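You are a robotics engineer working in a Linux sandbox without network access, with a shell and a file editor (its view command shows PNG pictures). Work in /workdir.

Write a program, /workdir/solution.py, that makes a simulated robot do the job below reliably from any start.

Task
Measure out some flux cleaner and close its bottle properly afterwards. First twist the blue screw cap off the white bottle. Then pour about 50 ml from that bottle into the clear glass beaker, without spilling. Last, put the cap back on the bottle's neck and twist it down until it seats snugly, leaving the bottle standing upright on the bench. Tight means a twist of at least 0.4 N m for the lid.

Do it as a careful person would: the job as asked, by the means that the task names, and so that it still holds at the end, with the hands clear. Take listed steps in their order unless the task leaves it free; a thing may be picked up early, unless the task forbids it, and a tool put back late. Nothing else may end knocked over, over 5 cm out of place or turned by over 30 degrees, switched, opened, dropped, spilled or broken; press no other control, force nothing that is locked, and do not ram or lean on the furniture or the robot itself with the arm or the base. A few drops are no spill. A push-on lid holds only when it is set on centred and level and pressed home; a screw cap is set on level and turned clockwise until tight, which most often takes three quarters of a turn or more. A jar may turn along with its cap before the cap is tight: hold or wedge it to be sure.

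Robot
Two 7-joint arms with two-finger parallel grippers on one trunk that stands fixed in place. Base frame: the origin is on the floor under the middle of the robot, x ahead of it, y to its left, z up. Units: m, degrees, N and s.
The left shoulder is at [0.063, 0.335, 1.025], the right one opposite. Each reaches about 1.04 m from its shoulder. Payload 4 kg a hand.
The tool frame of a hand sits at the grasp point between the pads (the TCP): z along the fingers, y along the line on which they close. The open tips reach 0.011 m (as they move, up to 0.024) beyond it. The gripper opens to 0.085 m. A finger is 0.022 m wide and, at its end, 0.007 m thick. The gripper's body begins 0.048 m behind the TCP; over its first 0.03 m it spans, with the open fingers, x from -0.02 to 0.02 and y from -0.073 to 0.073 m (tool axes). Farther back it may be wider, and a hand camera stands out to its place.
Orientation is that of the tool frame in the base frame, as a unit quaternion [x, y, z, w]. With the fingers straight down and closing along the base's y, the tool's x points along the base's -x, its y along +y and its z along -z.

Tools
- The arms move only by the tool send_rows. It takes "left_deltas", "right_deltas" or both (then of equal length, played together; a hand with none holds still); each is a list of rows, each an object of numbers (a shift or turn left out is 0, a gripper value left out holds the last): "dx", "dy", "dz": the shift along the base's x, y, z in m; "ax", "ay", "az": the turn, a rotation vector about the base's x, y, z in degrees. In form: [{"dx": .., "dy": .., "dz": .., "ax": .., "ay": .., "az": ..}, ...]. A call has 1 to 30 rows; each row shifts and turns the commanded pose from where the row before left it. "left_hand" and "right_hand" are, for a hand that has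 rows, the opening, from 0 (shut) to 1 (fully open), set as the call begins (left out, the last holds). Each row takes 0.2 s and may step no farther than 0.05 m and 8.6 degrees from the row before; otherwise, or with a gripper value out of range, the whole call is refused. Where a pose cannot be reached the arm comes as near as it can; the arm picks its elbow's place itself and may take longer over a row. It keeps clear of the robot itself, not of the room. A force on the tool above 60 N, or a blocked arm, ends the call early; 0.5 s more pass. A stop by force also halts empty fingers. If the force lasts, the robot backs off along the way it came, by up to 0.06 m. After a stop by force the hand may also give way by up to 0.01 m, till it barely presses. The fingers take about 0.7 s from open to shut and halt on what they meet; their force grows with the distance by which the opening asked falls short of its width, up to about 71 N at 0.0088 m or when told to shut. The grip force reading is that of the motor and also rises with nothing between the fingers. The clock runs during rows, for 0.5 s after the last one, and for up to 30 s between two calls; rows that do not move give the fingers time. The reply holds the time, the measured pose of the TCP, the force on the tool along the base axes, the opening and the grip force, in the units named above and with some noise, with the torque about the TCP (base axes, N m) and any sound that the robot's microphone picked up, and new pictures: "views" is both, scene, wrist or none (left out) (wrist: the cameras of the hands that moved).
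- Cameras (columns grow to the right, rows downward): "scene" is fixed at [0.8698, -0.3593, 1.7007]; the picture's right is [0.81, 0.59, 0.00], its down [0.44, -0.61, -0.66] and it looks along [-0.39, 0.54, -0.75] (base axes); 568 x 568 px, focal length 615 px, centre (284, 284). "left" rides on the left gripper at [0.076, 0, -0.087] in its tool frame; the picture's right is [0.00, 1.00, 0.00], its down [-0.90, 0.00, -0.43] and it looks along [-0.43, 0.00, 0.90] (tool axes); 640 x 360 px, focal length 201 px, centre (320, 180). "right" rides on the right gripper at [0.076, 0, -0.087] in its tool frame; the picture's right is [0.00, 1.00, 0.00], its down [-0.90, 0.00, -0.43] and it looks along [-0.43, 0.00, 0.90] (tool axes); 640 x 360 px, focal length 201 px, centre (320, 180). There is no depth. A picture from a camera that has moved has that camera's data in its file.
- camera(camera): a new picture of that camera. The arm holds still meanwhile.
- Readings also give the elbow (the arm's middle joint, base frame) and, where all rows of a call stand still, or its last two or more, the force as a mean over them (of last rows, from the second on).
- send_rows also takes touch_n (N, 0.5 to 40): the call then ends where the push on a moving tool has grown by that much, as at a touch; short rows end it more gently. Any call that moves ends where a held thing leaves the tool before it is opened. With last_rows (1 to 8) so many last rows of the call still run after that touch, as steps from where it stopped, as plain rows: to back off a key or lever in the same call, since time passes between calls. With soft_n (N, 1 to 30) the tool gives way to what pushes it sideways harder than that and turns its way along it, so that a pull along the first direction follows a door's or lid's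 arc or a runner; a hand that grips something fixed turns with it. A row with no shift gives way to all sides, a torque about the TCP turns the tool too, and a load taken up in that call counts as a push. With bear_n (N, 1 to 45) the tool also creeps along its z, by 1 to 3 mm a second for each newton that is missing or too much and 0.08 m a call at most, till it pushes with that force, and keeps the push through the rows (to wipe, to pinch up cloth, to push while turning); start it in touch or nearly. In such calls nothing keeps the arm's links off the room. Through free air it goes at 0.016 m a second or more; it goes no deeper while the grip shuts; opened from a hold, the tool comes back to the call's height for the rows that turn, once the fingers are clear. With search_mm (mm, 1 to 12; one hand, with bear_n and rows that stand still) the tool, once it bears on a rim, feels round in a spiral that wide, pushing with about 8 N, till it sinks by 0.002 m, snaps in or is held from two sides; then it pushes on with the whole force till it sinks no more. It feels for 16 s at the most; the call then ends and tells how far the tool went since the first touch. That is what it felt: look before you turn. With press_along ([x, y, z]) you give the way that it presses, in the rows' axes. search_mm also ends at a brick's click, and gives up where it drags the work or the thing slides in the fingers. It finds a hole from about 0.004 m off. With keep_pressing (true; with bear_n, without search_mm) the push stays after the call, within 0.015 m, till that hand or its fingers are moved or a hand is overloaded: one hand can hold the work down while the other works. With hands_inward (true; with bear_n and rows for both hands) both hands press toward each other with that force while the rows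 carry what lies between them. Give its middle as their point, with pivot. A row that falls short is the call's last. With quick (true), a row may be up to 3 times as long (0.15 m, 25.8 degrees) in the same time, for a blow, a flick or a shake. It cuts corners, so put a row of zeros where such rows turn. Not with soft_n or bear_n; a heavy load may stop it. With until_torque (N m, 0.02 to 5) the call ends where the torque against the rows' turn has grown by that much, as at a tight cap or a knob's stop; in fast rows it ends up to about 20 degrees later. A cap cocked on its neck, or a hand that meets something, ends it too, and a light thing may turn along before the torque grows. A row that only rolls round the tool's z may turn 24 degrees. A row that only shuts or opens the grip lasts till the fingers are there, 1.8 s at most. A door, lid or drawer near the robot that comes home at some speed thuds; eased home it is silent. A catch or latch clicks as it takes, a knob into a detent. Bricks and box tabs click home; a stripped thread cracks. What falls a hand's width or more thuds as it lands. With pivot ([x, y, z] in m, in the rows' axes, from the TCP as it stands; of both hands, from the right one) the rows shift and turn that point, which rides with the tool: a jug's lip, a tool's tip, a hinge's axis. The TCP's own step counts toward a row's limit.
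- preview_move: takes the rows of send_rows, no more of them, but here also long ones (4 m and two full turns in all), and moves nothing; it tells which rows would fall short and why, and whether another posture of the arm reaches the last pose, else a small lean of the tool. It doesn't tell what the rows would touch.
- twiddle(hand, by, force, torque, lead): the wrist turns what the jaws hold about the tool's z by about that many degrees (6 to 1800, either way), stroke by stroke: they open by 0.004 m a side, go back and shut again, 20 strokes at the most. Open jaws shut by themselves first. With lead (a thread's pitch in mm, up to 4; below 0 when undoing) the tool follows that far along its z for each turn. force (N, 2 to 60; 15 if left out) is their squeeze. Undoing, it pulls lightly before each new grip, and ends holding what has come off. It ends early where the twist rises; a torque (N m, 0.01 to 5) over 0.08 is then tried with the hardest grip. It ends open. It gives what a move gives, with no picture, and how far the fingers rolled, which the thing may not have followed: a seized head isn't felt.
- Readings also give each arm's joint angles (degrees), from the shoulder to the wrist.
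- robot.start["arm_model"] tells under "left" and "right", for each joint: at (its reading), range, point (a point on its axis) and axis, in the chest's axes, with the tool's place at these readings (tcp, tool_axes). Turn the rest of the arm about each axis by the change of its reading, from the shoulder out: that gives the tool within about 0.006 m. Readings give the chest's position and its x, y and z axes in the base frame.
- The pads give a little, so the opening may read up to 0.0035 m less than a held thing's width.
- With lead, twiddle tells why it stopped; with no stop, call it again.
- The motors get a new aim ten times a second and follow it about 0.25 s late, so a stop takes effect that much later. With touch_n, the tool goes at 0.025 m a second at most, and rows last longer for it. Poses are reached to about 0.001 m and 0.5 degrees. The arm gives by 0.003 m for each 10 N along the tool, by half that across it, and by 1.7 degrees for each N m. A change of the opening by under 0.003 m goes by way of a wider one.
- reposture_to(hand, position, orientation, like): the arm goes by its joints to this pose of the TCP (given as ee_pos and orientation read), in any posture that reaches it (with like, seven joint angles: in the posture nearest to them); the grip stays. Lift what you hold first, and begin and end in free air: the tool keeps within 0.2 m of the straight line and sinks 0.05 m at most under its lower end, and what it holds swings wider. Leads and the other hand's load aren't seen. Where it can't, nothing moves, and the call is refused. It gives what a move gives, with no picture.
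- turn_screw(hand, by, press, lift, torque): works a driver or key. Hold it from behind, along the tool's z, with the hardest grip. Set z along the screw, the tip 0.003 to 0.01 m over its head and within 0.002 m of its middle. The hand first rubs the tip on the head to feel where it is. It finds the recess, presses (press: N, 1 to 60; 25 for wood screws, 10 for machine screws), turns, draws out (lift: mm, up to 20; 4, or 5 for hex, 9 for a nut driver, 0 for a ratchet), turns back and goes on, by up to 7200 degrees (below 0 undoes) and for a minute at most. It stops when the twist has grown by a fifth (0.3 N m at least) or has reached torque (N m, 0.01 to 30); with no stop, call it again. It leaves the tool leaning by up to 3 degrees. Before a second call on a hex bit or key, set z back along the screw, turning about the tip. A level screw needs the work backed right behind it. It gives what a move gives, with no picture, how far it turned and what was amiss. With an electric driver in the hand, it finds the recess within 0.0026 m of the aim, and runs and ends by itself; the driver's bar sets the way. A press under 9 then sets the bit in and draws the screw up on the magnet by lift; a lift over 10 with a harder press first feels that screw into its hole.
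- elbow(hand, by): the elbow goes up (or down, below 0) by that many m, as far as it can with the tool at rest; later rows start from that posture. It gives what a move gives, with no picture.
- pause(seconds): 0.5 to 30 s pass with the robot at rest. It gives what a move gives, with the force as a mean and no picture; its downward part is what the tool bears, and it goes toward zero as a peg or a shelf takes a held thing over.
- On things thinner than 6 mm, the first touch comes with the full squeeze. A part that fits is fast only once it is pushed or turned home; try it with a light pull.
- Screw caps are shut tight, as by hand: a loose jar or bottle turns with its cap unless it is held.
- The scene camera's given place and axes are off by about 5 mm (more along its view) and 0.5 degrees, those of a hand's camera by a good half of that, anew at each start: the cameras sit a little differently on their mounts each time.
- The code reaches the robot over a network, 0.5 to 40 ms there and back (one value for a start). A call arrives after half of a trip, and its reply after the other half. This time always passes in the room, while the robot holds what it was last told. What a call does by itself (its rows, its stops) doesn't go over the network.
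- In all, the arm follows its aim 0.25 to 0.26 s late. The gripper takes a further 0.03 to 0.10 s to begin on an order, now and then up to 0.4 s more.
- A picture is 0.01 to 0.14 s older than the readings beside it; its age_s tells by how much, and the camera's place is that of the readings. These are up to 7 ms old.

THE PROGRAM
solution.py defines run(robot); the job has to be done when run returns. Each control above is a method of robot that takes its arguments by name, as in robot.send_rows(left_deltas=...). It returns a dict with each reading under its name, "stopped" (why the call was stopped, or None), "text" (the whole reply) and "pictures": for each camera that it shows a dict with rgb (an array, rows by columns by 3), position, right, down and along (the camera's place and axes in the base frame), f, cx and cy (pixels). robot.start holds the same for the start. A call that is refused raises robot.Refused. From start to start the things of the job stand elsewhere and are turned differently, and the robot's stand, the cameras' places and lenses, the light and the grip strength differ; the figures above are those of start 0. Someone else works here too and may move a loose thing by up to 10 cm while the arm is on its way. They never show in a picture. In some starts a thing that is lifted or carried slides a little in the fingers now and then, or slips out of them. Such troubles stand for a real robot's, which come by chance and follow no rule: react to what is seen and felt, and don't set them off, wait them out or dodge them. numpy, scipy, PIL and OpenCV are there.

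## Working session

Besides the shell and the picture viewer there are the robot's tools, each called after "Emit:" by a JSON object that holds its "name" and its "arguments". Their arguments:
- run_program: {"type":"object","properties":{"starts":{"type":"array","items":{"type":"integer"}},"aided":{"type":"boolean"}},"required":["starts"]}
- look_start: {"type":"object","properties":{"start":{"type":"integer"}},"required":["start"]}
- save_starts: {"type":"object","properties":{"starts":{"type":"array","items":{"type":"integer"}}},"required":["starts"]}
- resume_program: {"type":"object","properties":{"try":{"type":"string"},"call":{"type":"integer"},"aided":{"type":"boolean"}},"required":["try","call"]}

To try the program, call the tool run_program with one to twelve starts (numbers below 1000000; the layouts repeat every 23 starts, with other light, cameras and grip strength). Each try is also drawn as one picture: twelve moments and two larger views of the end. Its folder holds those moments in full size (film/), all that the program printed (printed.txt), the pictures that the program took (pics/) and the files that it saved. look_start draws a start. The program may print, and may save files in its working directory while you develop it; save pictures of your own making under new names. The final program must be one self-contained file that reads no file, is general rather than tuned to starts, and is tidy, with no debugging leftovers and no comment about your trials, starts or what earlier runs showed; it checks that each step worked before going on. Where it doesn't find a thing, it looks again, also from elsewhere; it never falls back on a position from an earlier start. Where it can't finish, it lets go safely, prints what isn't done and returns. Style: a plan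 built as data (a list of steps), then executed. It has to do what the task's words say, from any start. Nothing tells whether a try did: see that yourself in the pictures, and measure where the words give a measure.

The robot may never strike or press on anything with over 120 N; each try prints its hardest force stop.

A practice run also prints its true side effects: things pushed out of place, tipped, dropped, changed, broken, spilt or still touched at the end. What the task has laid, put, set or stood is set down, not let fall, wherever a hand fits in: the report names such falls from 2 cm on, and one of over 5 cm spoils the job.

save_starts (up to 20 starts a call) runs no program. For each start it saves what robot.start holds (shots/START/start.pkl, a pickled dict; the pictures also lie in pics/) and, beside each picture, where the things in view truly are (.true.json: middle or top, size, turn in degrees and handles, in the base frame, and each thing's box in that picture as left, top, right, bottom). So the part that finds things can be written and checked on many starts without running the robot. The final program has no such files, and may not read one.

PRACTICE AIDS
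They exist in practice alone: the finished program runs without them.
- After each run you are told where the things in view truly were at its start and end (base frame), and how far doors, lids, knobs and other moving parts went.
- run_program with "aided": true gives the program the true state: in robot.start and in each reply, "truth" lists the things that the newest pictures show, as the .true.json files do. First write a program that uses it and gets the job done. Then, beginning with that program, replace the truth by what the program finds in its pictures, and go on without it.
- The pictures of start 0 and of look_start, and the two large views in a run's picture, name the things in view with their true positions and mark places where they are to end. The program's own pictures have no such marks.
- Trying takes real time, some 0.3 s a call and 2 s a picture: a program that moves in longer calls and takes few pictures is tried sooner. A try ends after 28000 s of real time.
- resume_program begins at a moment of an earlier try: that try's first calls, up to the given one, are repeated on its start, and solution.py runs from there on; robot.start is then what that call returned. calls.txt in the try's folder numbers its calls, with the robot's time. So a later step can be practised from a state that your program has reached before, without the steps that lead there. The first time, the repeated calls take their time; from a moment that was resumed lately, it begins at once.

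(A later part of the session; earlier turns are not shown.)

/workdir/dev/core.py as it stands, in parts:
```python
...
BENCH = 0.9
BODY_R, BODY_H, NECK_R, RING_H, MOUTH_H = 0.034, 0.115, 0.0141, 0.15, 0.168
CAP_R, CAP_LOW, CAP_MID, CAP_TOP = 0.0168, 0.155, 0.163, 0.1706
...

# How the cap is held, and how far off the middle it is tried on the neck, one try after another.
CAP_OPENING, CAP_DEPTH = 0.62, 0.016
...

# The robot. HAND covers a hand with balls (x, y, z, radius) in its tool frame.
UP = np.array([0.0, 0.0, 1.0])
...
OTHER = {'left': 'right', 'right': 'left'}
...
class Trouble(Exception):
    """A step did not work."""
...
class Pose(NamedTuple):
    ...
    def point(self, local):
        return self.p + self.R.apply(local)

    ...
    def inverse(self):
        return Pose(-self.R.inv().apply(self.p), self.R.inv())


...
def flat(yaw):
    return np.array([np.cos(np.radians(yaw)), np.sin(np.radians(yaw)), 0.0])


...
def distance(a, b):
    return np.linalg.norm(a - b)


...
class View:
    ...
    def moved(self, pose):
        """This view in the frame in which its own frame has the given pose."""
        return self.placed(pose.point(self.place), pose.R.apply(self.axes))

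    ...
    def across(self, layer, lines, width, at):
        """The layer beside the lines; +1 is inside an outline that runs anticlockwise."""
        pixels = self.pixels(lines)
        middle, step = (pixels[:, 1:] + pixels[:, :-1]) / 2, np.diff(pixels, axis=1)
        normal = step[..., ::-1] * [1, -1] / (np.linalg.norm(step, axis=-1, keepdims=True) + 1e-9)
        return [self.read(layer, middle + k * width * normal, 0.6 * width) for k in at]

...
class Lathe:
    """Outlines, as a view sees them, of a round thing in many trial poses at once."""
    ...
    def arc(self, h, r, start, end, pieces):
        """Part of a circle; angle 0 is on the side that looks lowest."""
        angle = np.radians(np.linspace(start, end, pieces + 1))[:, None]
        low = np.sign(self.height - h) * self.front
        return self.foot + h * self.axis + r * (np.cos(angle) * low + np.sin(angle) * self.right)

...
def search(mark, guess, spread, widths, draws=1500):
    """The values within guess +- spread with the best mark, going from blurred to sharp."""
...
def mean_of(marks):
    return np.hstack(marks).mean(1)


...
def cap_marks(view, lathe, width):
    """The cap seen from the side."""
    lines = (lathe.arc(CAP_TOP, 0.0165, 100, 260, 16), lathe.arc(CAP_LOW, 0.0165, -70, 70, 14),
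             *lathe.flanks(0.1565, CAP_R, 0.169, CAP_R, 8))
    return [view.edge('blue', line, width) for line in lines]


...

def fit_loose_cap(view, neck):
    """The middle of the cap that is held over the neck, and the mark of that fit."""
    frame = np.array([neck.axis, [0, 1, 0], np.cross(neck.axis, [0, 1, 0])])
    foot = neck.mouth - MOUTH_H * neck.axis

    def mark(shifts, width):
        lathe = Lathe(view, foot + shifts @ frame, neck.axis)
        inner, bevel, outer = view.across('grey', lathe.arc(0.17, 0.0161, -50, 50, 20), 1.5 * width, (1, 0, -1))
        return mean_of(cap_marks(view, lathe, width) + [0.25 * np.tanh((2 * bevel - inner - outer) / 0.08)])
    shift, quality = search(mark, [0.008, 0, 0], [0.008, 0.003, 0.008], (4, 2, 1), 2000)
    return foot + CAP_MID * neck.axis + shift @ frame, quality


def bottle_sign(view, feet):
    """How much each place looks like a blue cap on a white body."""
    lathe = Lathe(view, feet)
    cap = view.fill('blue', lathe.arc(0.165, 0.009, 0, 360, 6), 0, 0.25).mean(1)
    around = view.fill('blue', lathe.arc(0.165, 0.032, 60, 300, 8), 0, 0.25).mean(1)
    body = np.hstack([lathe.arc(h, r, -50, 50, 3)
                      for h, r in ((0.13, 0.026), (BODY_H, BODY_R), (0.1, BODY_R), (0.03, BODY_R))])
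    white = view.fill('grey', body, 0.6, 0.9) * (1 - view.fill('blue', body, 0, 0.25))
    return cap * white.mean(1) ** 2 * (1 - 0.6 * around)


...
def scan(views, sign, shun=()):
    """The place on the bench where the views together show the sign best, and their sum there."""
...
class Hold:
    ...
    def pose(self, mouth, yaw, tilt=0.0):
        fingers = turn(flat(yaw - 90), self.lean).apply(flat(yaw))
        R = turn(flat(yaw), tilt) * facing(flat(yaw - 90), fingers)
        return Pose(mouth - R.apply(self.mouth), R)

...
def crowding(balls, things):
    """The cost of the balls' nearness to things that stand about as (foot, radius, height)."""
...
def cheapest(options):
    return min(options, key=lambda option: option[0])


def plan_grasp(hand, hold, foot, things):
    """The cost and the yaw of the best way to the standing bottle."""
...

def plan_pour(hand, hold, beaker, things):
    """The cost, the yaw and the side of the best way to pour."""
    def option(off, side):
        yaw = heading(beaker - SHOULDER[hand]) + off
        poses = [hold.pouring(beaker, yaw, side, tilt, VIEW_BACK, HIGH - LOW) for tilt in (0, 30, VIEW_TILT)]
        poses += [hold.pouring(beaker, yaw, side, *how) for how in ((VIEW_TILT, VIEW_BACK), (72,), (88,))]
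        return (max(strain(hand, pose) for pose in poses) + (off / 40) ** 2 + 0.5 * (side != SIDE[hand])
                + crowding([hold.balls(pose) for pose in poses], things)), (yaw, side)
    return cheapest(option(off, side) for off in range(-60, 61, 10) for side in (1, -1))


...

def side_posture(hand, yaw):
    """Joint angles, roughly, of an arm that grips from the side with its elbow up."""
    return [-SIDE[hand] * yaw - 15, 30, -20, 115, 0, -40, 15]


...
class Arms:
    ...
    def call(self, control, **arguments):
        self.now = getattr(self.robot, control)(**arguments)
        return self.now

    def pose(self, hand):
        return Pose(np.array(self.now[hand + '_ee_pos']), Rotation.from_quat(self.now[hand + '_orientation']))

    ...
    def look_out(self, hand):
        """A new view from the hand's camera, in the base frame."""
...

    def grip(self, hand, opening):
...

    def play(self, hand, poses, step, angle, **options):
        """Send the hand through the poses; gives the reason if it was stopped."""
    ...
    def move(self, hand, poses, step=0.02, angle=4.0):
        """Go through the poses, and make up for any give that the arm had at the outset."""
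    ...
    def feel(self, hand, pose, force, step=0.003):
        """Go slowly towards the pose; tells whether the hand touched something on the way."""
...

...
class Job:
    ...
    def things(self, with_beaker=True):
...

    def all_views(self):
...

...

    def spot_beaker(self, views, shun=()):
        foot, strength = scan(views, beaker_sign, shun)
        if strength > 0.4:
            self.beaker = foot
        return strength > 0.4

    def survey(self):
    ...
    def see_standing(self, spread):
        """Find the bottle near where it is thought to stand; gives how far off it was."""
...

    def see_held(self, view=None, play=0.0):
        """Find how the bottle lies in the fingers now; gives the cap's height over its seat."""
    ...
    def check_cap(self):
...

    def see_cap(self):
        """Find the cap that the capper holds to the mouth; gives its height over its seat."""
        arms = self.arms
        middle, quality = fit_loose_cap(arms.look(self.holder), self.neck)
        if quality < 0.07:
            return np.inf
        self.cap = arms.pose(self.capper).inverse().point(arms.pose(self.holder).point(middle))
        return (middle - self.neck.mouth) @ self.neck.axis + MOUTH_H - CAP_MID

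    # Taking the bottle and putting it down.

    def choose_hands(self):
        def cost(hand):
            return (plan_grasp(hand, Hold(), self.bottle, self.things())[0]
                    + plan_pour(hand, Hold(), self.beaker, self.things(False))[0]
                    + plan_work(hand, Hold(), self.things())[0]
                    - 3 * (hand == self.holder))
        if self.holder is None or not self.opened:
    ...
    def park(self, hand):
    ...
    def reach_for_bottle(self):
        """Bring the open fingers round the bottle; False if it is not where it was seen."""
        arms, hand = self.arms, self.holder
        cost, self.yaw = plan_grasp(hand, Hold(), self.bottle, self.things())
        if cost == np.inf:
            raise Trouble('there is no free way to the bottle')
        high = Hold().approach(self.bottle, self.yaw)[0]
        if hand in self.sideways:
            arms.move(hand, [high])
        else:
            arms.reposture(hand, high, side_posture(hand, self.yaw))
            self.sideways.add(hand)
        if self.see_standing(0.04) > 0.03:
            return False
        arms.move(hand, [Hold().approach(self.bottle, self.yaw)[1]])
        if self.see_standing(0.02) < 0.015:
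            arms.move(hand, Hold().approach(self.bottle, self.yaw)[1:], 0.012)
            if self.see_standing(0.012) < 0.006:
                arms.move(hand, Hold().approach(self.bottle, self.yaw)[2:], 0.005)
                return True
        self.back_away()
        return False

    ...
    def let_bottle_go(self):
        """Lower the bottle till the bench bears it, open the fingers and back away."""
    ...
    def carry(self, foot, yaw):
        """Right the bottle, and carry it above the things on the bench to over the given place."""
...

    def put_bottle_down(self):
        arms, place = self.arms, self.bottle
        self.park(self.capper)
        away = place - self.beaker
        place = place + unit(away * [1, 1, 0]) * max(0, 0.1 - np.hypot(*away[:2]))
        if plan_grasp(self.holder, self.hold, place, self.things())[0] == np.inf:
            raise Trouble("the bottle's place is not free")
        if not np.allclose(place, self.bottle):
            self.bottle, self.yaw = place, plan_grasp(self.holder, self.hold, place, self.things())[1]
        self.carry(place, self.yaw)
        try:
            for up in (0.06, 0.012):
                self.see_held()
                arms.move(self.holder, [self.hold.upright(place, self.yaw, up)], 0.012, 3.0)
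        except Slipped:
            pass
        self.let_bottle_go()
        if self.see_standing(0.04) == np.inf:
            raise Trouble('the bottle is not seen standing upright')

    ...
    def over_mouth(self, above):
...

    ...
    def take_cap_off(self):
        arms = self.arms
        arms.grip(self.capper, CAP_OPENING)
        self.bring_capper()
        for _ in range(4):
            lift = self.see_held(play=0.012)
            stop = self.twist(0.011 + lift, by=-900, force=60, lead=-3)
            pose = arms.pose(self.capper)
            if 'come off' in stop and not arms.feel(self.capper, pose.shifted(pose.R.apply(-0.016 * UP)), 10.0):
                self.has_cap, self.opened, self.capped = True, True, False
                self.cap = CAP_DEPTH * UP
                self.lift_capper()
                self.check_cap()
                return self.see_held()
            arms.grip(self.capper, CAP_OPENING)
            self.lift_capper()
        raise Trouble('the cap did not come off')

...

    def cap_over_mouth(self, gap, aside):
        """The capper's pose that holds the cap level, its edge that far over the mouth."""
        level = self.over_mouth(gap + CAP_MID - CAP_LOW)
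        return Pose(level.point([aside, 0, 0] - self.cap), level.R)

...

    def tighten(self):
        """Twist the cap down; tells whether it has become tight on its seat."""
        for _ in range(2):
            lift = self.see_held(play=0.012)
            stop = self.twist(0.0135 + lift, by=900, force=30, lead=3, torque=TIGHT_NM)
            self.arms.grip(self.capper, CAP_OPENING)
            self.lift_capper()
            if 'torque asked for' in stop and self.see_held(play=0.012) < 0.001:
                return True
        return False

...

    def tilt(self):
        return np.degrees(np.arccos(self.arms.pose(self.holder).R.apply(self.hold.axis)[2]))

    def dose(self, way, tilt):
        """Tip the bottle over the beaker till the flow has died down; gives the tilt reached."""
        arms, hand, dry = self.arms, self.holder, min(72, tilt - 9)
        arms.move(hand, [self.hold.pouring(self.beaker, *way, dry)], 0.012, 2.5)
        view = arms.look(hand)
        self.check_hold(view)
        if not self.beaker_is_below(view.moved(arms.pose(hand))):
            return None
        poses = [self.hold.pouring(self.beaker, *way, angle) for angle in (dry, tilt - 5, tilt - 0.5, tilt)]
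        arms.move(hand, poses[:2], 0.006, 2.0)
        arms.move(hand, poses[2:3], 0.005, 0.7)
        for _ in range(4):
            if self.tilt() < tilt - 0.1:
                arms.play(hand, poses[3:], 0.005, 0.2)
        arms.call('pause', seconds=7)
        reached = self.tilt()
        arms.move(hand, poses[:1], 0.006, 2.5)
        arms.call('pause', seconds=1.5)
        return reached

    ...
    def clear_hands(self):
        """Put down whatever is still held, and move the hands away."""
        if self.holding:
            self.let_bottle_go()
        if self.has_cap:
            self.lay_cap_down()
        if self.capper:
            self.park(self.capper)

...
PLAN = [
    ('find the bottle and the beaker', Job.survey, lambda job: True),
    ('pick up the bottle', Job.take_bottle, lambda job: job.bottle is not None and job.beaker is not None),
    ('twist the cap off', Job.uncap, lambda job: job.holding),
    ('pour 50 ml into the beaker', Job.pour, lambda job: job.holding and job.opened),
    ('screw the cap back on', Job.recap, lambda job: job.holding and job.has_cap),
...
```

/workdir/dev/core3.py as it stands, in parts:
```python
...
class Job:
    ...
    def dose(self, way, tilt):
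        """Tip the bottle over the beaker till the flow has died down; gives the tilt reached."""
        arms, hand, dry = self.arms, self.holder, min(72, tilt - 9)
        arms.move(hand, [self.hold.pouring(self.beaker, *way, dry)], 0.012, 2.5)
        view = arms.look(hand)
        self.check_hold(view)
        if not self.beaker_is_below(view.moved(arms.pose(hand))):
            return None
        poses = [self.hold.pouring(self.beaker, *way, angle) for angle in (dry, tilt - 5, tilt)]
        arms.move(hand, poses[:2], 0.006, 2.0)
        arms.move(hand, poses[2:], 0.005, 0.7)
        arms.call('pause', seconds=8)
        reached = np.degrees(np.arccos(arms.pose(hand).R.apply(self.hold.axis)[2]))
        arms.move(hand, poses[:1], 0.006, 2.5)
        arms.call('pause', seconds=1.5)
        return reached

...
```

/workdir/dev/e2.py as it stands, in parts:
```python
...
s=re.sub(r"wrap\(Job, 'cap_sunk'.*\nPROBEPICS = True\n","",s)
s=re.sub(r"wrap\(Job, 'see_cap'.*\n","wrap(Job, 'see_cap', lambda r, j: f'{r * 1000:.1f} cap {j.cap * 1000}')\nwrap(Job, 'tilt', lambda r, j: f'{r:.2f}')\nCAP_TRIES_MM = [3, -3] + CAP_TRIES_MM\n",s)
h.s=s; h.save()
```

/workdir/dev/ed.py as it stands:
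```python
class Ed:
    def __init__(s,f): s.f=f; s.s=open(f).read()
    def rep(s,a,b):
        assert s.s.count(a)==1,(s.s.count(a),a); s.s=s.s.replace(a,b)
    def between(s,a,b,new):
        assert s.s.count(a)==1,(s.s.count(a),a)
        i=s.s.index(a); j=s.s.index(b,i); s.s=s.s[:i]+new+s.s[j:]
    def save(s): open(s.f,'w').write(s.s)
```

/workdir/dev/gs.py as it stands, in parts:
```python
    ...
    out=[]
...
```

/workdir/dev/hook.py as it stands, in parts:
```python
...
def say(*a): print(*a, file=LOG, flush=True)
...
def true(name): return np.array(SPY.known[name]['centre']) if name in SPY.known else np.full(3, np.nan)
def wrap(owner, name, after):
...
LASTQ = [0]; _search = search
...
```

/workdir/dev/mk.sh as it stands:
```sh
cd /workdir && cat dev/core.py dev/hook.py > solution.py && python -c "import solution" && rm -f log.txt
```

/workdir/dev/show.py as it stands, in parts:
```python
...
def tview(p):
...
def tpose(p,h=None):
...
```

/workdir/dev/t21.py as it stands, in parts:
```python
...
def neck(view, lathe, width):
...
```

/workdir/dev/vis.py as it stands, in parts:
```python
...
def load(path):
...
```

```bash
cd /workdir && cat > dev/t32.py <<'E'
from gs import *
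import pickle
np.set_printoptions(suppress=True,precision=1,linewidth=200)
def fit1(view,x,mk):
    def mark(z,w):
        feet=np.c_[x+0*z,0*z,z+CAP_MID]
        return mean_of(mk(view,Lathe(view,feet,-UP),w))
    return search(mark,[0.008],[0.016],(3,1.5),200)
def mb(view,lathe,w):
    i,m,o=view.across('grey',lathe.arc(0.17,0.0161,-50,50,20),w*1.5,(1,0,-1))
    return cap_marks(view,lathe,w)+[0.25*np.tanh((2*m-i-o)/0.08)]
E=[]
for d in pickle.load(open('dev/caps.pkl','rb')):
    p=d['p']; H=p['d']['H']; PH,PC=tpose(p),tpose(p,OTHER[H]); v=tview(p).moved(PH).moved(PC.inverse())
    mz=PC.inverse().point(PH.point(d['neck'].mouth))[2]*1000; row=[]
    for mk in (cap_marks,mb):
        for dx in (-1,0,1):
            z,q=fit1(v,(d['true'][0]+dx)/1000,mk); row.append(mz-z[0]*1000+5)
        row.append(q*10)
    print(d['r'][4:],p['f_'].split('/')[-1][:4],'true lift',round(mz-d['true'][2]+5,1),np.array(row))
E
python dev/t32.py
```

```text
start14 p102 true lift 13.0 [12.3 12.5 12.5  2.5 12.7 12.7 12.7  1.8]
start14 p109 true lift 13.3 [12.5 12.5 12.7  2.2 12.7 12.7 12.8  1.4]
start14 p116 true lift 3.6 [2.5 2.9 3.2 2.  2.9 3.1 3.4 1.9]
start15 p096 true lift 12.8 [12.5 12.8 12.7  1.2 12.8 13.1 13.5  1.1]
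start15 p103 true lift 12.9 [12.2 12.5 12.6  2.1 12.6 12.8 13.   1.8]
start15 p110 true lift 13.2 [12.1 12.4 12.7  1.9 12.4 12.6 13.   1.7]
start15 p117 true lift 13.2 [12.1 12.4 12.7  2.4 12.5 12.7 12.9  2.1]
start15 p124 true lift 3.3 [2.5 3.  3.4 2.  2.9 3.4 4.  1.7]
start16 p104 true lift 12.6 [11.8 12.3 12.6  2.4 12.7 12.9 13.1  1.7]
start16 p111 true lift 12.7 [12.1 12.4 12.6  2.  12.7 12.8 13.   1.6]
start16 p118 true lift 13.1 [12.  12.4 12.8  2.1 11.7 13.1 13.3  1.6]
start16 p125 true lift 12.3 [12.1 12.4 12.7  2.1 12.8 12.9 13.1  1.7]
start16 p132 true lift 12.3 [11.8 12.2 12.5  2.3 12.7 12.8 13.   1.7]
start16 p140 true lift 12.4 [11.9 12.3 12.6  2.2 12.7 12.8 13.1  1.6]
start16 p147 true lift 12.5 [11.9 12.3 12.7  2.3 12.8 13.  13.1  1.7]
start16 p154 true lift 11.0 [10.  10.5 10.8  2.1 10.9 11.1 11.3  1.6]
start16 p161 true lift 12.2 [11.8 12.2 12.5  2.2 12.7 12.9 13.1  1.5]
start16 p169 true lift 12.8 [11.7 12.1 12.4  2.3 11.4 12.8 12.9  1.6]
start16 p177 true lift 12.8 [12.1 12.5 12.9  2.  11.8 13.1 13.3  1.5]
start17 p094 true lift 13.1 [12.7 12.9 13.   3.2 12.6 12.7 13.4  2.2]
start17 p101 true lift 3.3 [2.4 2.8 3.1 2.9 2.9 3.2 3.5 2.2]
start11 p116 true lift 12.3 [11.5 11.7 12.2  2.7 11.4 11.9 12.6  2. ]
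start11 p121 true lift 4.2 [-10.1   2.2   2.8   2.5   1.8   2.6   3.6   1.7]
start12 p103 true lift 13.4 [12.  12.2 12.6  2.1 12.1 12.7 13.8  1.4]
start12 p108 true lift 13.5 [11.9 12.1 12.5  2.4 12.  12.6 13.6  1.6]
start12 p113 true lift 12.7 [12.  12.1 12.5  2.7 11.8 12.4 12.5  1.7]
start12 p118 true lift 13.1 [11.9 12.  12.3  2.7 11.7 12.2 12.8  1.8]
start12 p123 true lift 13.1 [11.9 12.1 12.4  2.5 11.9 12.4 13.1  1.7]
start12 p128 true lift 13.1 [12.1 12.2 12.6  2.3 12.  12.6 12.6  1.5]
start12 p133 true lift 3.6 [2.  2.3 2.8 2.7 1.8 2.5 3.2 1.8]
start13 p110 true lift 3.7 [1.7 2.6 2.9 2.3 3.  3.  3.1 1.9]
start10 p112 true lift 3.2 [1.9 2.4 3.  2.4 2.3 2.9 3.5 2.1]
```

```bash
cd /workdir && cat > dev/e3.py <<'E'
import sys,re; sys.path.insert(0,'dev')
from ed import Ed
e=Ed('dev/core.py')
e.between("# How the cap is held,","# The robot.",'''# The cap: the fingers' opening round it, and its height over its seat when just off the thread.
CAP_OPENING, CAP_LOOSE = 0.62, 0.003

''')
e.between("def fit_loose_cap(","def bottle_sign(",'''def fit_cap_lift(view, seat):
    """How high the cap that the capper holds is over that seat, and the mark of that fit."""
    def mark(lifts, width):
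        return mean_of(cap_marks(view, Lathe(view, seat + (CAP_MID - lifts) * UP, -UP), width))
    (lift,), quality = search(mark, [0.008], [0.008], (3, 1.5), 200)
    return lift, quality


''')
e.rep('''def side_posture(''','''def likeliest_spot(guess, misses):
    """Where between the fingers the cap's middle most likely is, given where it is not."""
    spots = guess + np.mgrid[-20:21, -8:9].reshape(2, -1).T * 0.0002
    odds = np.exp(-0.5 * (((spots - guess) / [0.001, 0.0004]) ** 2).sum(1))
    for miss in misses:
        odds *= 1 - 0.8 * np.exp(-0.5 * (np.linalg.norm(spots - miss, axis=1) / 0.0008) ** 4)
    return spots[odds.argmax()]


def side_posture(''')
e.between("    def see_cap(self):","    # Taking the bottle and",'''    def cap_seat(self):
        """Where the middle of the seated cap would be, in the capper's tool frame."""
        seat = self.arms.pose(self.holder).point(self.neck.mouth + (CAP_MID - MOUTH_H) * self.neck.axis)
        return self.arms.pose(self.capper).inverse().point(seat)

    def see_cap(self):
        """Find how deep in the fingers the cap is that touches the bottle; gives its lift."""
        view = self.arms.look_out(self.holder).moved(self.arms.pose(self.capper).inverse())
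        seat = np.r_[self.cap[:2], self.cap_seat()[2]]
        lift, quality = fit_cap_lift(view, seat)
        if quality < 0.07:
            return np.inf
        self.cap = seat - lift * UP
        return lift

''')
e.rep('''            pose = arms.pose(self.capper)
            if 'come off' in stop''','''            pose, self.cap = arms.pose(self.capper), self.cap_seat() * [1, 0, 1] - CAP_LOOSE * UP
            if 'come off' in stop''')
e.rep('''                self.cap = CAP_DEPTH * UP
''','')
e.between("    def cap_over_mouth(","    def tighten(self):",'''    def cap_over_mouth(self, gap, spot):
        """The capper's pose that holds the cap level, its edge that far over the mouth."""
        level = self.over_mouth(gap + CAP_MID - CAP_LOW)
        return Pose(level.point(-np.r_[spot, self.cap[2]]), level.R)

    def set_cap_on(self):
        """Lower the cap till it touches; let go if it is over the neck, else aim anew."""
        arms, hand, misses = self.arms, self.capper, []
        for _ in range(24):
            self.check_cap()
            self.see_held()
            spot = likeliest_spot(self.cap[:2], misses[-12:])
            arms.move(hand, [self.cap_over_mouth(0.008, spot)], 0.005)
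            arms.feel(hand, self.cap_over_mouth(-0.03, spot), 3.5, 0.0015)
            fingertips_on_ring = self.cap_seat()[2] < CAP_RING_DEPTH
            if self.see_cap() < MOUTH_H - CAP_LOW - 0.0028 or fingertips_on_ring:
                arms.grip(hand, CAP_OPENING)
                self.has_cap, self.capped = False, True
                return
            misses.append(self.cap_seat()[:2])
            arms.move(hand, [self.cap_over_mouth(0.026, spot)], 0.006)
        raise Trouble('the cap did not go onto the neck')

''')
e.rep("self.cap_seat()[2] < CAP_RING_DEPTH","self.cap_seat()[2] + CAP_MID - RING_H < 0.0213")
e.rep('''        arms.move(hand, poses[2:3], 0.005, 0.7)
        for _ in range(4):
            if self.tilt() < tilt - 0.1:
                arms.play(hand, poses[3:], 0.005, 0.2)
        arms.call('pause', seconds=7)
        reached = self.tilt()
''','''        arms.move(hand, poses[2:], 0.005, 0.7)
        arms.call('pause', seconds=8)
        reached = np.degrees(np.arccos(arms.pose(hand).R.apply(self.hold.axis)[2]))
''')
e.rep("(dry, tilt - 5, tilt - 0.5, tilt)]","(dry, tilt - 5, tilt)]")
e.between("    def tilt(self):","    def dose(","")
e.save()
h=Ed('dev/hook.py'); s=h.s
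s=re.sub(r"wrap\(G, 'fit_loose_cap'.*\n","",s)
s=re.sub(r"wrap\(Job, 'see_cap'.*\nwrap\(Job, 'tilt'.*\nCAP_TRIES.*\n","""wrap(Job, 'see_cap', lambda r, j: f"lift {r * 1000:.1f} q {LASTQ[0]:.2f} seat {j.cap_seat() * 1000} cap {j.cap * 1000} true {j.arms.pose(j.capper).inverse().point(true('lid')) * 1000}")\nwrap(G, 'likeliest_spot', lambda r, g, m: f'{r * 1000}')\n""",s)
h.s=s; h.save()
E
python dev/e3.py && sh dev/mk.sh; grep -n "0.0213" dev/core.py
```

```text
912:            fingertips_on_ring = self.cap_seat()[2] + CAP_MID - RING_H < 0.0213
```

Emit:
{"name": "run_program", "arguments": {"starts": [16,18,19,20,21,22], "aided": true}}

```text
start 16: the program ran to its end; ended at 381 s after 167 calls; force stops 0; side effects: wash tipped; picture: runs/019_start16/film.png
truly, at the start (base frame, m): flux cleaner bottle middle [0.985, 0.02, 0.984], turned 170.0 degrees; lab beaker middle [0.842, 0.113, 0.947], turned -80.0 degrees
truly, at the end (base frame, m): flux cleaner bottle middle [0.32, 0.227, 0.034], turned -65.0 degrees; lab beaker middle [0.842, 0.113, 0.947], turned -80.0 degrees; lot card middle [0.76, 0.37, 0.9], turned -93.0 degrees; lot card middle [0.76, 0.53, 0.9], turned -88.0 degrees; ink pad middle [0.99, 0.4, 0.908], turned -90.0 degrees
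truly, parts that move: flux cleaner spray bottle trigger turns from 0 (shut) to 20 (open) degrees: -0 at the start, -0 to -0 on the way, -0 at the end; right side bench drawer slides from 0 (shut) to 415 (open) mm: 0 at the start, 0 to 0 on the way, 0 at the end; left side bench drawer slides from 0 (shut) to 415 (open) mm: 0 at the start, 0 to 0 on the way, 0 at the end; parts scale tare button slides from 0 (shut) to 2 (open) mm: -0 at the start, -0 to -0 on the way, -0 at the end
Not done: stand the bottle on the bench (the bottle's place is not free).

start 18: the program ran to its end; ended at 301 s after 119 calls; force stops 0; side effects: none; picture: runs/019_start18/film.png
truly, at the start (base frame, m): flux cleaner bottle middle [0.814, 0.11, 0.984], turned 36.0 degrees; lab beaker middle [0.78, -0.06, 0.947], turned 37.0 degrees
truly, at the end (base frame, m): flux cleaner bottle middle [0.814, 0.11, 0.984], turned 30.0 degrees; lab beaker middle [0.78, -0.06, 0.947], turned 37.0 degrees; lid middle [0.814, 0.11, 1.063], turned 121.0 degrees; flux cleaner spray bottle trigger middle [1.01, 0.198, 1.08], turned to -0.0 degrees (shut 0.0, open 20.0); lot card middle [0.66, 0.27, 0.9], turned -93.0 degrees; flux cleaner spray bottle middle [1.01, 0.167, 1.012], turned -90.0 degrees; ink pad middle [0.89, 0.3, 0.908], turned -90.0 degrees; rubber stamp middle [0.86, 0.43, 0.939], turned -90.0 degrees; steel parts dish middle [0.71, -0.212, 0.921], turned -90.0 degrees; marker pen middle [0.67, -0.5, 0.909], turned -70.0 degrees
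truly, parts that move: flux cleaner spray bottle trigger turns from 0 (shut) to 20 (open) degrees: -0 at the start, -0 to -0 on the way, -0 at the end; left side bench drawer slides from 0 (shut) to 415 (open) mm: 0 at the start, 0 to 0 on the way, 0 at the end
Done: about 51 ml poured, cap tight, bottle standing.

start 19: the program ran to its end; ended at 403 s after 173 calls; force stops 0; side effects: none; picture: runs/019_start19/film.png
truly, at the start (base frame, m): flux cleaner bottle middle [0.861, 0.185, 0.984], turned -31.0 degrees; lab beaker middle [0.827, -0.118, 0.947], turned 62.0 degrees
truly, at the end (base frame, m): flux cleaner bottle middle [0.862, 0.186, 0.984], turned -25.0 degrees; lab beaker middle [0.827, -0.118, 0.947], turned 62.0 degrees; lid middle [0.862, 0.186, 1.063], turned 54.0 degrees; lot card middle [0.71, 0.32, 0.9], turned -93.0 degrees; flux cleaner spray bottle trigger middle [1.06, 0.128, 1.08], turned to -0.0 degrees (shut 0.0, open 20.0); ink pad middle [0.94, 0.35, 0.908], turned -90.0 degrees; flux cleaner spray bottle middle [1.06, 0.097, 1.012], turned -90.0 degrees; rubber stamp middle [0.91, 0.48, 0.939], turned -90.0 degrees; lot card middle [0.71, 0.48, 0.9], turned -88.0 degrees; marker pen middle [0.72, -0.45, 0.909], turned -70.0 degrees
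truly, parts that move: flux cleaner spray bottle trigger turns from 0 (shut) to 20 (open) degrees: -0 at the start, -0 to -0 on the way, -0 at the end; left side bench drawer slides from 0 (shut) to 415 (open) mm: 0 at the start, 0 to 0 on the way, 0 at the end
Done: about 53 ml poured, cap tight, bottle standing.

start 20: the program ran to its end; ended at 333 s after 141 calls; force stops 0; side effects: none; picture: runs/019_start20/film.png
truly, at the start (base frame, m): flux cleaner bottle middle [0.853, 0.337, 0.984], turned -118.0 degrees; lab beaker middle [0.7, -0.028, 0.947], turned -15.0 degrees
truly, at the end (base frame, m): flux cleaner bottle middle [0.853, 0.338, 0.984], turned -104.0 degrees; lab beaker middle [0.7, -0.028, 0.947], turned -15.0 degrees; lid middle [0.853, 0.338, 1.063], turned -22.0 degrees; lot card middle [0.76, 0.37, 0.9], turned -93.0 degrees; lot card middle [0.76, 0.53, 0.9], turned -88.0 degrees; ink pad middle [0.99, 0.4, 0.908], turned -90.0 degrees; rubber stamp middle [0.96, 0.53, 0.939], turned -90.0 degrees; flux cleaner spray bottle trigger middle [1.157, 0.241, 1.08], turned to -0.0 degrees (shut 0.0, open 20.0); flux cleaner spray bottle middle [1.157, 0.21, 1.012], turned -90.0 degrees
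truly, parts that move: left side bench drawer slides from 0 (shut) to 415 (open) mm: 0 at the start, 0 to 0 on the way, 0 at the end; flux cleaner spray bottle trigger turns from 0 (shut) to 20 (open) degrees: -0 at the start, -0 to -0 on the way, -0 at the end; parts scale tare button slides from 0 (shut) to 2 (open) mm: -0 at the start, -0 to -0 on the way, -0 at the end; right side bench drawer slides from 0 (shut) to 415 (open) mm: 0 at the start, 0 to 0 on the way, 0 at the end
Done: about 53 ml poured, cap tight, bottle standing.

start 21: the program ran to its end; ended at 388 s after 159 calls; force stops 0; side effects: none; picture: runs/019_start21/film.png
truly, at the start (base frame, m): flux cleaner bottle middle [0.801, 0.114, 0.984], turned -132.0 degrees; lab beaker middle [0.801, -0.088, 0.947], turned 17.0 degrees
truly, at the end (base frame, m): flux cleaner bottle middle [0.801, 0.114, 0.984], turned -134.0 degrees; lab beaker middle [0.801, -0.088, 0.947], turned 17.0 degrees; lid middle [0.801, 0.114, 1.063], turned -33.0 degrees; flux cleaner spray bottle trigger middle [0.996, 0.191, 1.08], turned to -0.0 degrees (shut 0.0, open 20.0); flux cleaner spray bottle middle [0.996, 0.16, 1.012], turned -90.0 degrees; lot card middle [0.71, 0.32, 0.9], turned -93.0 degrees; steel parts dish middle [0.696, -0.22, 0.921], turned -90.0 degrees; ink pad middle [0.94, 0.35, 0.908], turned -90.0 degrees
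truly, parts that move: flux cleaner spray bottle trigger turns from 0 (shut) to 20 (open) degrees: -0 at the start, -0 to -0 on the way, -0 at the end; parts scale tare button slides from 0 (shut) to 2 (open) mm: -0 at the start, -0 to -0 on the way, -0 at the end; right side bench drawer slides from 0 (shut) to 415 (open) mm: 0 at the start, 0 to 0 on the way, 0 at the end
Done: about 49 ml poured, cap tight, bottle standing.

start 22: the program ran to its end; ended at 379 s after 154 calls; force stops 0; side effects: none; picture: runs/019_start22/film.png
truly, at the start (base frame, m): flux cleaner bottle middle [0.641, 0.014, 0.984], turned -3.0 degrees; lab beaker middle [0.659, 0.189, 0.947], turned 31.0 degrees; lid middle [0.641, 0.014, 1.063], turned -3.0 degrees
truly, at the end (base frame, m): flux cleaner bottle middle [0.64, 0.014, 0.984], turned 2.0 degrees; lab beaker middle [0.659, 0.189, 0.947], turned 31.0 degrees; lid middle [0.64, 0.014, 1.063], turned -95.0 degrees; steel parts dish middle [0.76, -0.16, 0.921], turned -90.0 degrees; lot card middle [0.71, 0.32, 0.9], turned -93.0 degrees; marker pen middle [0.72, -0.45, 0.909], turned -70.0 degrees
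truly, parts that move: left side bench drawer slides from 0 (shut) to 415 (open) mm: 0 at the start, 0 to 0 on the way, 0 at the end; flux cleaner spray bottle trigger turns from 0 (shut) to 20 (open) degrees: -0 at the start, -0 to -0 on the way, -0 at the end
Done: about 50 ml poured, cap tight, bottle standing.
```

```bash
cd /workdir; for r in runs/019*; do echo == $r; grep -E "milli|TILT|TROUBLE|MOVED|twiddle|heard|see_cap|choose" $r/log.txt | sed 's/it has come off its thread and is still held/off/; s/the twist at the wrist rose to the torque asked for/tight/' | cut -c1-150; done; tail -22 runs/019_start16/log.txt | cut -c1-220
```

```text
== runs/019_start16
    10 choose_hands right
!!! TROUBLE 27 Slipped ('the bottle has slid too far in the fingers',) ['take_bottle', 'check_hold'] [17.5, -13.8, 7.3, 92.9, 24.9, 63.0, 146.2] [5.1,
    33 choose_hands right
64 118.2 take_cap_off/twist twiddle  lid IN HAND [ 0.6 -0.1 17.5] tilt 21; off ['fingers rolled: -301.0', 'strokes: 3']
    93 dose TILT 82.48449164645908 asked 82.67 true ml 27.0
    96 millilitres 29.233183121934513 model 27.1 rim 0.58/0.61 peak 0.59
    104 dose TILT 83.6429811253689 asked 83.99 true ml 44.6
    108 millilitres 46.27193955846143 model 44.7 rim 0.61/0.61 peak 0.45
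    116 dose TILT 83.90421296443189 asked 83.99 true ml 48.6
    119 millilitres 47.33689185994386 model 48.7 rim 0.59/0.61 peak 0.46
    136 see_cap lift 12.1 q 0.26 seat [ 1.27 -1.4  29.68] cap [ 0.76 -0.   17.57] true [ 0.71  0.2  17.35]
    143 see_cap lift 12.1 q 0.21 seat [ 0.71 -1.5  29.76] cap [ 0.76 -0.   17.67] true [ 1.46  0.14 17.25]
    150 see_cap lift 2.5 q 0.28 seat [ 1.62 -0.19 20.04] cap [ 0.76 -0.   17.51] true [ 0.55 -0.04 17.18]
156 356.4 tighten/twist twiddle  tight ['fingers rolled: 238.0', 'strokes: 6']
!!! TROUBLE 162 Trouble ("the bottle's place is not free",) ['put_bottle_down'] [-1.3, -13.7, -4.7, 92.5, 17.2, 60.9, 153.5] [27.8, 54.2, -26.0, 61.7,
166 376.9 clear_hands/let_bottle_go send_rows  flux MOVED [ 7. -4.  0.];  
167 380.6 let_bottle_go/back_away send_rows  flux MOVED [-398.  -50. -953.];  ['heard: thud, thud, thud']
== runs/019_start18
    10 choose_hands left
41 109.6 take_cap_off/twist twiddle  lid IN HAND [ 0.4 -0.  15.8] tilt 22; off ['fingers rolled: -391.0', 'strokes: 4']
    65 dose TILT 82.84127176077176 asked 82.67 true ml 32.4
    68 millilitres 30.978499182887667 model 32.5 rim 0.55/0.48 peak 0.49
    76 dose TILT 84.07798341443682 asked 83.99 true ml 51.2
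    79 millilitres 46.51529557673147 model 51.3 rim 0.50/0.48 peak 0.37
    92 see_cap lift 2.8 q 0.33 seat [ 0.63  0.09 18.72] cap [ 0.11  0.   15.96] true [ 0.49  0.35 15.47]
98 261.4 tighten/twist twiddle  tight ['fingers rolled: 251.0', 'strokes: 3']
== runs/019_start19
    12 choose_hands left
43 114.5 take_cap_off/twist twiddle  lid IN HAND [-0.1 -0.4 14.1] tilt 21; off ['fingers rolled: -391.0', 'strokes: 4']
    70 dose TILT 82.49014588299667 asked 82.67 true ml 27.1
    73 millilitres 32.793375432394484 model 27.2 rim 0.63/0.61 peak 0.51
    82 dose TILT 83.57043416266404 asked 83.99 true ml 43.5
    86 millilitres 44.350765538545495 model 43.6 rim 0.62/0.61 peak 0.50
    95 dose TILT 84.01316383379303 asked 83.99 true ml 50.2
    98 millilitres 59.91579766043555 model 50.4 rim 0.61/0.61 peak 0.45
    114 see_cap lift 12.7 q 0.30 seat [ 3.02  0.41 24.44] cap [ 0.89 -0.   11.74] true [ 0.02  0.1  11.41]
    121 see_cap lift 12.7 q 0.30 seat [ 0.26  1.82 24.56] cap [ 0.89 -0.   11.9 ] true [-0.53  0.34 12.04]
    129 see_cap lift 13.0 q 0.31 seat [ 1.22 -1.26 21.81] cap [ 0.89 -0.    8.79] true [-0.13 -0.41  8.47]
    136 see_cap lift 12.6 q 0.31 seat [ 0.12 -1.55 21.24] cap [ 0.89 -0.    8.64] true [-0.43 -0.27  7.98]
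    144 see_cap lift 3.3 q 0.27 seat [ 0.02  0.05 11.82] cap [ 0.89 -0.    8.53] true [-0.43  0.61  8.34]
150 359.8 tighten/twist twiddle  tight ['fingers rolled: 262.0', 'strokes: 3']
== runs/019_start20
    10 choose_hands left
41 112.6 take_cap_off/twist twiddle  lid IN HAND [-0.8 -0.1 16.6] tilt 22; off ['fingers rolled: -391.0', 'strokes: 4']
    67 dose TILT 82.61755560285428 asked 82.67 true ml 29.0
    70 millilitres 28.326655402368907 model 29.1 rim 0.43/0.45 peak 0.56
    78 dose TILT 84.21029426905126 asked 83.99 true ml 53.2
    81 millilitres 48.66591950249168 model 53.4 rim 0.44/0.45 peak 0.41
    97 see_cap lift 12.5 q 0.31 seat [ 1.07 -0.47 28.9 ] cap [ 0.83  0.   16.4 ] true [ 0.39  0.26 15.92]
    104 see_cap lift 12.5 q 0.35 seat [-0.45 -0.99 29.22] cap [ 0.83  0.   16.68] true [-0.55  0.06 16.41]
    111 see_cap lift 3.0 q 0.34 seat [ 0.58  0.54 19.94] cap [ 0.83  0.   16.93] true [-0.03  0.72 16.39]
117 283.9 tighten/twist twiddle  tight ['fingers rolled: 251.0', 'strokes: 3']
== runs/019_start21
    10 choose_hands right
41 80.8 take_cap_off/twist twiddle  lid IN HAND [-0.6 -0.3 16. ] tilt 22; off ['fingers rolled: -301.0', 'strokes: 3']
    67 dose TILT 82.67473575876801 asked 82.67 true ml 29.9
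    70 millilitres 31.545146331640108 model 30.0 rim 0.47/0.44 peak 0.64
    78 dose TILT 83.94828278330192 asked 83.99 true ml 49.2
    81 millilitres 36.35717310571065 model 49.4 rim 0.47/0.44 peak 0.61
!!! TROUBLE 88 Slipped ('the bottle has slid too far in the fingers',) ['recap', 'present', 'check_hold'] [6.4, -13.8, -0.1, 93.1, 21.0, 61.5, 150.1] 
    104 choose_hands right
    130 see_cap lift 2.7 q 0.23 seat [ 0.72  0.28 11.85] cap [ 0.07 -0.    9.11] true [0.13 0.35 8.36]
136 346.3 tighten/twist twiddle  flux IN HAND [-14.9  -0.4  -2.5] tilt 22; tight ['fingers rolled: 258.0', 'strokes: 4']
== runs/019_start22
    12 choose_hands left
44 126.4 take_cap_off/twist twiddle  lid IN HAND [-0.2  0.4 15.2] tilt 21; off ['fingers rolled: -571.0', 'strokes: 5']
    71 dose TILT 82.72740113976626 asked 82.67 true ml 30.7
    74 millilitres 32.08866511862086 model 30.8 rim 0.49/0.52 peak 0.59
    82 dose TILT 83.9922110723916 asked 83.99 true ml 49.9
    85 millilitres 47.096088395275025 model 50.0 rim 0.46/0.52 peak 0.44
    104 see_cap lift 12.5 q 0.33 seat [-1.11 -1.43 27.61] cap [ 0.59  0.   15.08] true [-0.12  0.22 14.66]
    111 see_cap lift 12.3 q 0.34 seat [-0.39 -0.98 27.7 ] cap [ 0.59  0.   15.36] true [ 0.11  0.12 14.82]
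    118 see_cap lift 12.6 q 0.33 seat [-0.56 -0.2  27.76] cap [ 0.59  0.   15.2 ] true [ 0.04 -0.06 14.81]
    125 see_cap lift 2.8 q 0.31 seat [ 0.82  0.4  18.23] cap [ 0.59  0.   15.44] true [ 0.23 -0.22 14.23]
131 337.7 tighten/twist twiddle  tight ['fingers rolled: 251.0', 'strokes: 3']
    132 fit_held mouth [ 63.15   0.02 -35.32] lean -19.2 roll -0.0 lift 0.0 q 0.49 err [0.64 0.63 0.05] gap 0.0647
    132 likeliest_spot [0.76 0.  ]
134 282.8 recap/set_cap_on send_rows  stopped in row 14 (left hand): the force on the tool changed by as much as was asked; the commanded pose now lies on the row's line, as far along as the tool got 
    136 see_cap lift 12.1 q 0.26 seat [ 1.27 -1.4  29.68] cap [ 0.76 -0.   17.57] true [ 0.71  0.2  17.35]
    139 fit_held mouth [ 63.13   0.03 -35.31] lean -19.2 roll 0.0 lift 0.0 q 0.47 err [ 0.37 -0.04  0.49] gap 0.0647
    139 likeliest_spot [0.76 0.  ]
141 290.8 recap/set_cap_on send_rows  stopped in row 11 (left hand): the force on the tool changed by as much as was asked; the commanded pose now lies on the row's line, as far along as the tool got 
    143 see_cap lift 12.1 q 0.21 seat [ 0.71 -1.5  29.76] cap [ 0.76 -0.   17.67] true [ 1.46  0.14 17.25]
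    146 fit_held mouth [ 63.13   0.05 -35.33] lean -19.3 roll 0.1 lift 0.0 q 0.47 err [ 0.3  -0.14 -0.61] gap 0.0647
    146 likeliest_spot [0.76 0.  ]
148 299.9 recap/set_cap_on send_rows  stopped in row 17 (left hand): the force on the tool changed by as much as was asked; the commanded pose now lies on the row's line, as far along as the tool got 
    150 see_cap lift 2.5 q 0.28 seat [ 1.62 -0.19 20.04] cap [ 0.76 -0.   17.51] true [ 0.55 -0.04 17.18]
    153 fit_held mouth [ 62.85   0.02 -35.24] lean -19.0 roll -0.0 lift 3.2 q 0.37 err [0.05 0.13 0.08] gap 0.0647 truelift 3.5
156 356.4 tighten/twist twiddle  the twist at the wrist rose to the torque asked for ['fingers rolled: 238.0', 'strokes: 6']
    161 fit_held mouth [ 62.87   0.01 -35.26] lean -19.0 roll -0.0 lift 0.2 q 0.35 err [0.11 0.09 0.08] gap 0.0647 truelift 0.2
!!! TROUBLE 162 Trouble ("the bottle's place is not free",) ['put_bottle_down'] [-1.3, -13.7, -4.7, 92.5, 17.2, 60.9, 153.5] [27.8, 54.2, -26.0, 61.7, 39.4, -3.7, 5.8]
163 367.2 clear_hands/let_bottle_go pause  force [-0.03, 0.14, -2.13]  
164 372.9 clear_hands/let_bottle_go send_rows  stopped in row 26 (right hand): the force on the tool changed by as much as was asked; the commanded pose now lies on the row's line, as far along as the tool got 
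165 375.4 clear_hands/let_bottle_go pause  force [-0.2, 0.44, 0.11]  
166 376.9 clear_hands/let_bottle_go send_rows  flux MOVED [ 7. -4.  0.];  
167 380.6 let_bottle_go/back_away send_rows  flux MOVED [-398.  -50. -953.];  ['heard: thud, thud, thud']
END 380.6
```

View /workdir/runs/019_start16/film.png

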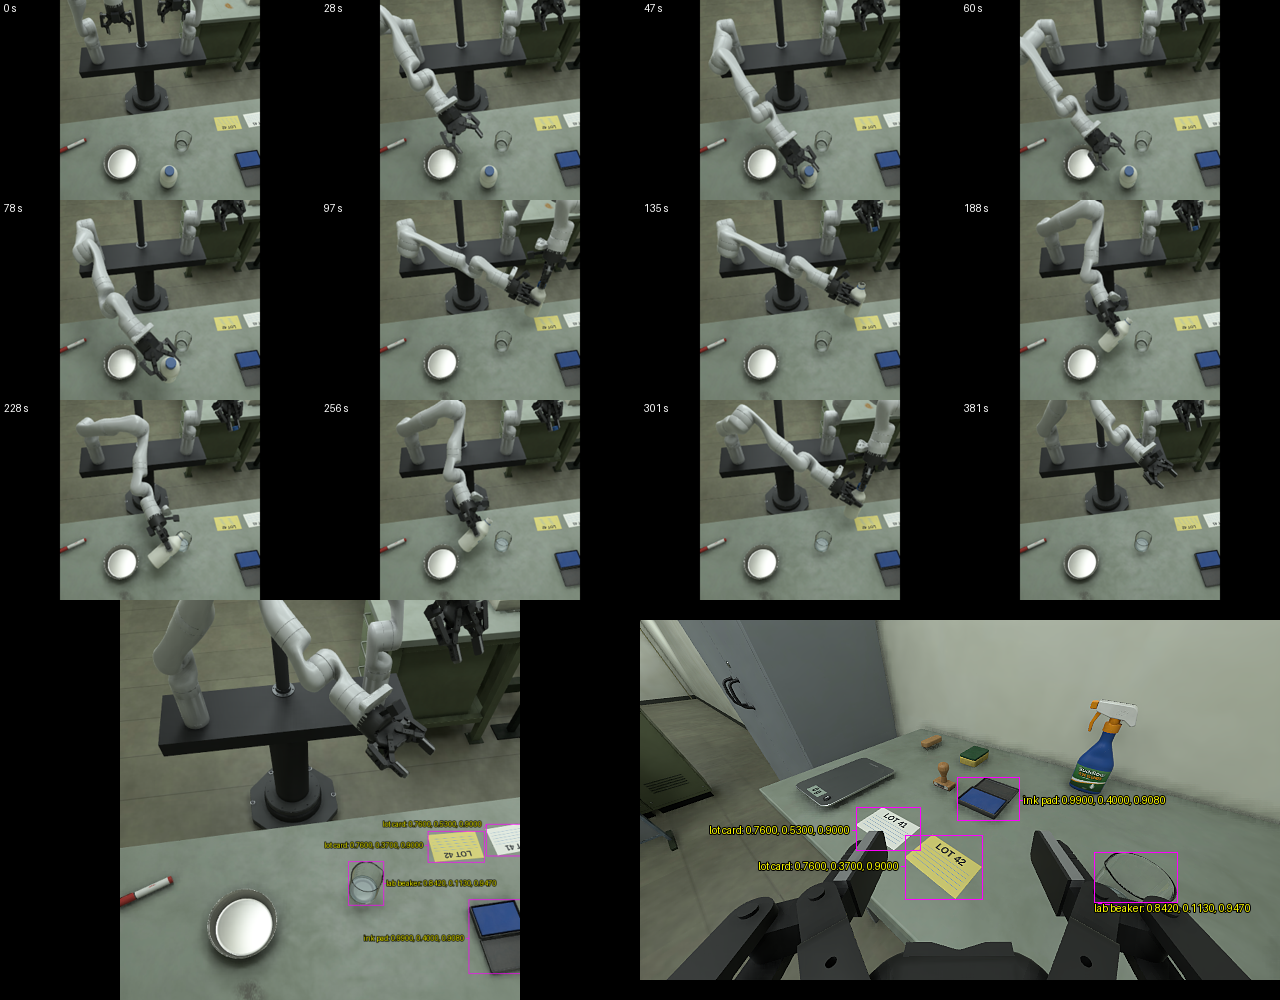

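```bash
cd /workdir && cat > dev/e4.py <<'E'
import sys,re; sys.path.insert(0,'dev')
from ed import Ed
e=Ed('dev/core.py')
e.between("    def put_bottle_down(self):","        self.carry(place, self.yaw)",'''    def put_bottle_down(self):
        arms = self.arms
        self.park(self.capper)
        place, self.yaw = plan_place(self.holder, self.hold, self.bottle, self.things())
        self.bottle = place
''')
e.rep('''def plan_pour(hand''','''def plan_place(hand, hold, foot, things):
    """The place nearest to that foot at which the held bottle can be put down, and the yaw."""
    def option(place):
        cost, yaw = plan_grasp(hand, hold, place, things)
        return cost + crowding([np.r_[place[:2], BENCH + 0.05, BODY_R]], things), (place, yaw)
    for away in (0, 0.015, 0.03, 0.05, 0.08, 0.11):
        cost, best = cheapest(option(foot + away * flat(angle)) for angle in range(0, 360, 30 if away else 360))
        if cost < np.inf:
            return best
    raise Trouble('there is no free place for the bottle')


def plan_pour(hand''')
e.rep('''        if self.holding:
            self.let_bottle_go()
''','''        if self.holding:
            self.put_bottle_down()
''')
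e.rep('''    def spot_beaker(self, views, shun=()):
        foot, strength = scan(views, beaker_sign, shun)
        if strength > 0.4:
            self.beaker = foot
        return strength > 0.4
''','''    def spot_beaker(self, views, shun=(), least=0.4):
        foot, strength = scan(views, beaker_sign, shun)
        if strength > least:
            self.beaker = foot
        return strength > least

    def beaker_has_moved(self):
        before = self.beaker
        return self.spot_beaker(self.all_views(), least=0.8) and distance(before, self.beaker) > 0.025
''')
e.rep("        if self.see_standing(0.04) > 0.03:\n","        if self.see_standing(0.04) > 0.03 or self.beaker_has_moved():\n")
e.save()
E
python dev/e4.py && cat > dev/fault.py <<'E'

# ---- fault injection: false beliefs
_survey = Job.survey
FR = np.random.default_rng(int(abs(time.time()) % 1000))
def survey(j):
    _survey(j); d = FR.choice([0.045, 0.09]); a = FR.uniform(0, 360)
    j.bottle = j.bottle + d * flat(a); say('FAULT bottle', d, a)
PLAN[0] = (PLAN[0][0], survey, PLAN[0][2])
_uncap = Job.uncap
def uncap(j):
    _uncap(j); d = FR.choice([0.045, 0.09]); a = FR.uniform(0, 360)
    j.beaker = j.beaker + d * flat(a); say('FAULT beaker', d, a)
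PLAN[2] = (PLAN[2][0], uncap, PLAN[2][2])
_measure = Job.measure
def measure(j, *a):
    _measure(j, *a)
    if not hasattr(j, 'faulted'): j.faulted = 1; a = FR.uniform(0, 360); j.beaker = j.beaker + 0.02 * flat(a); say('FAULT beaker2', a)
Job.measure = measure
E
cat dev/core.py dev/hook.py dev/fault.py > solution.py && python -c "import solution"; rm -f log.txt
```

```text
(no output)
```

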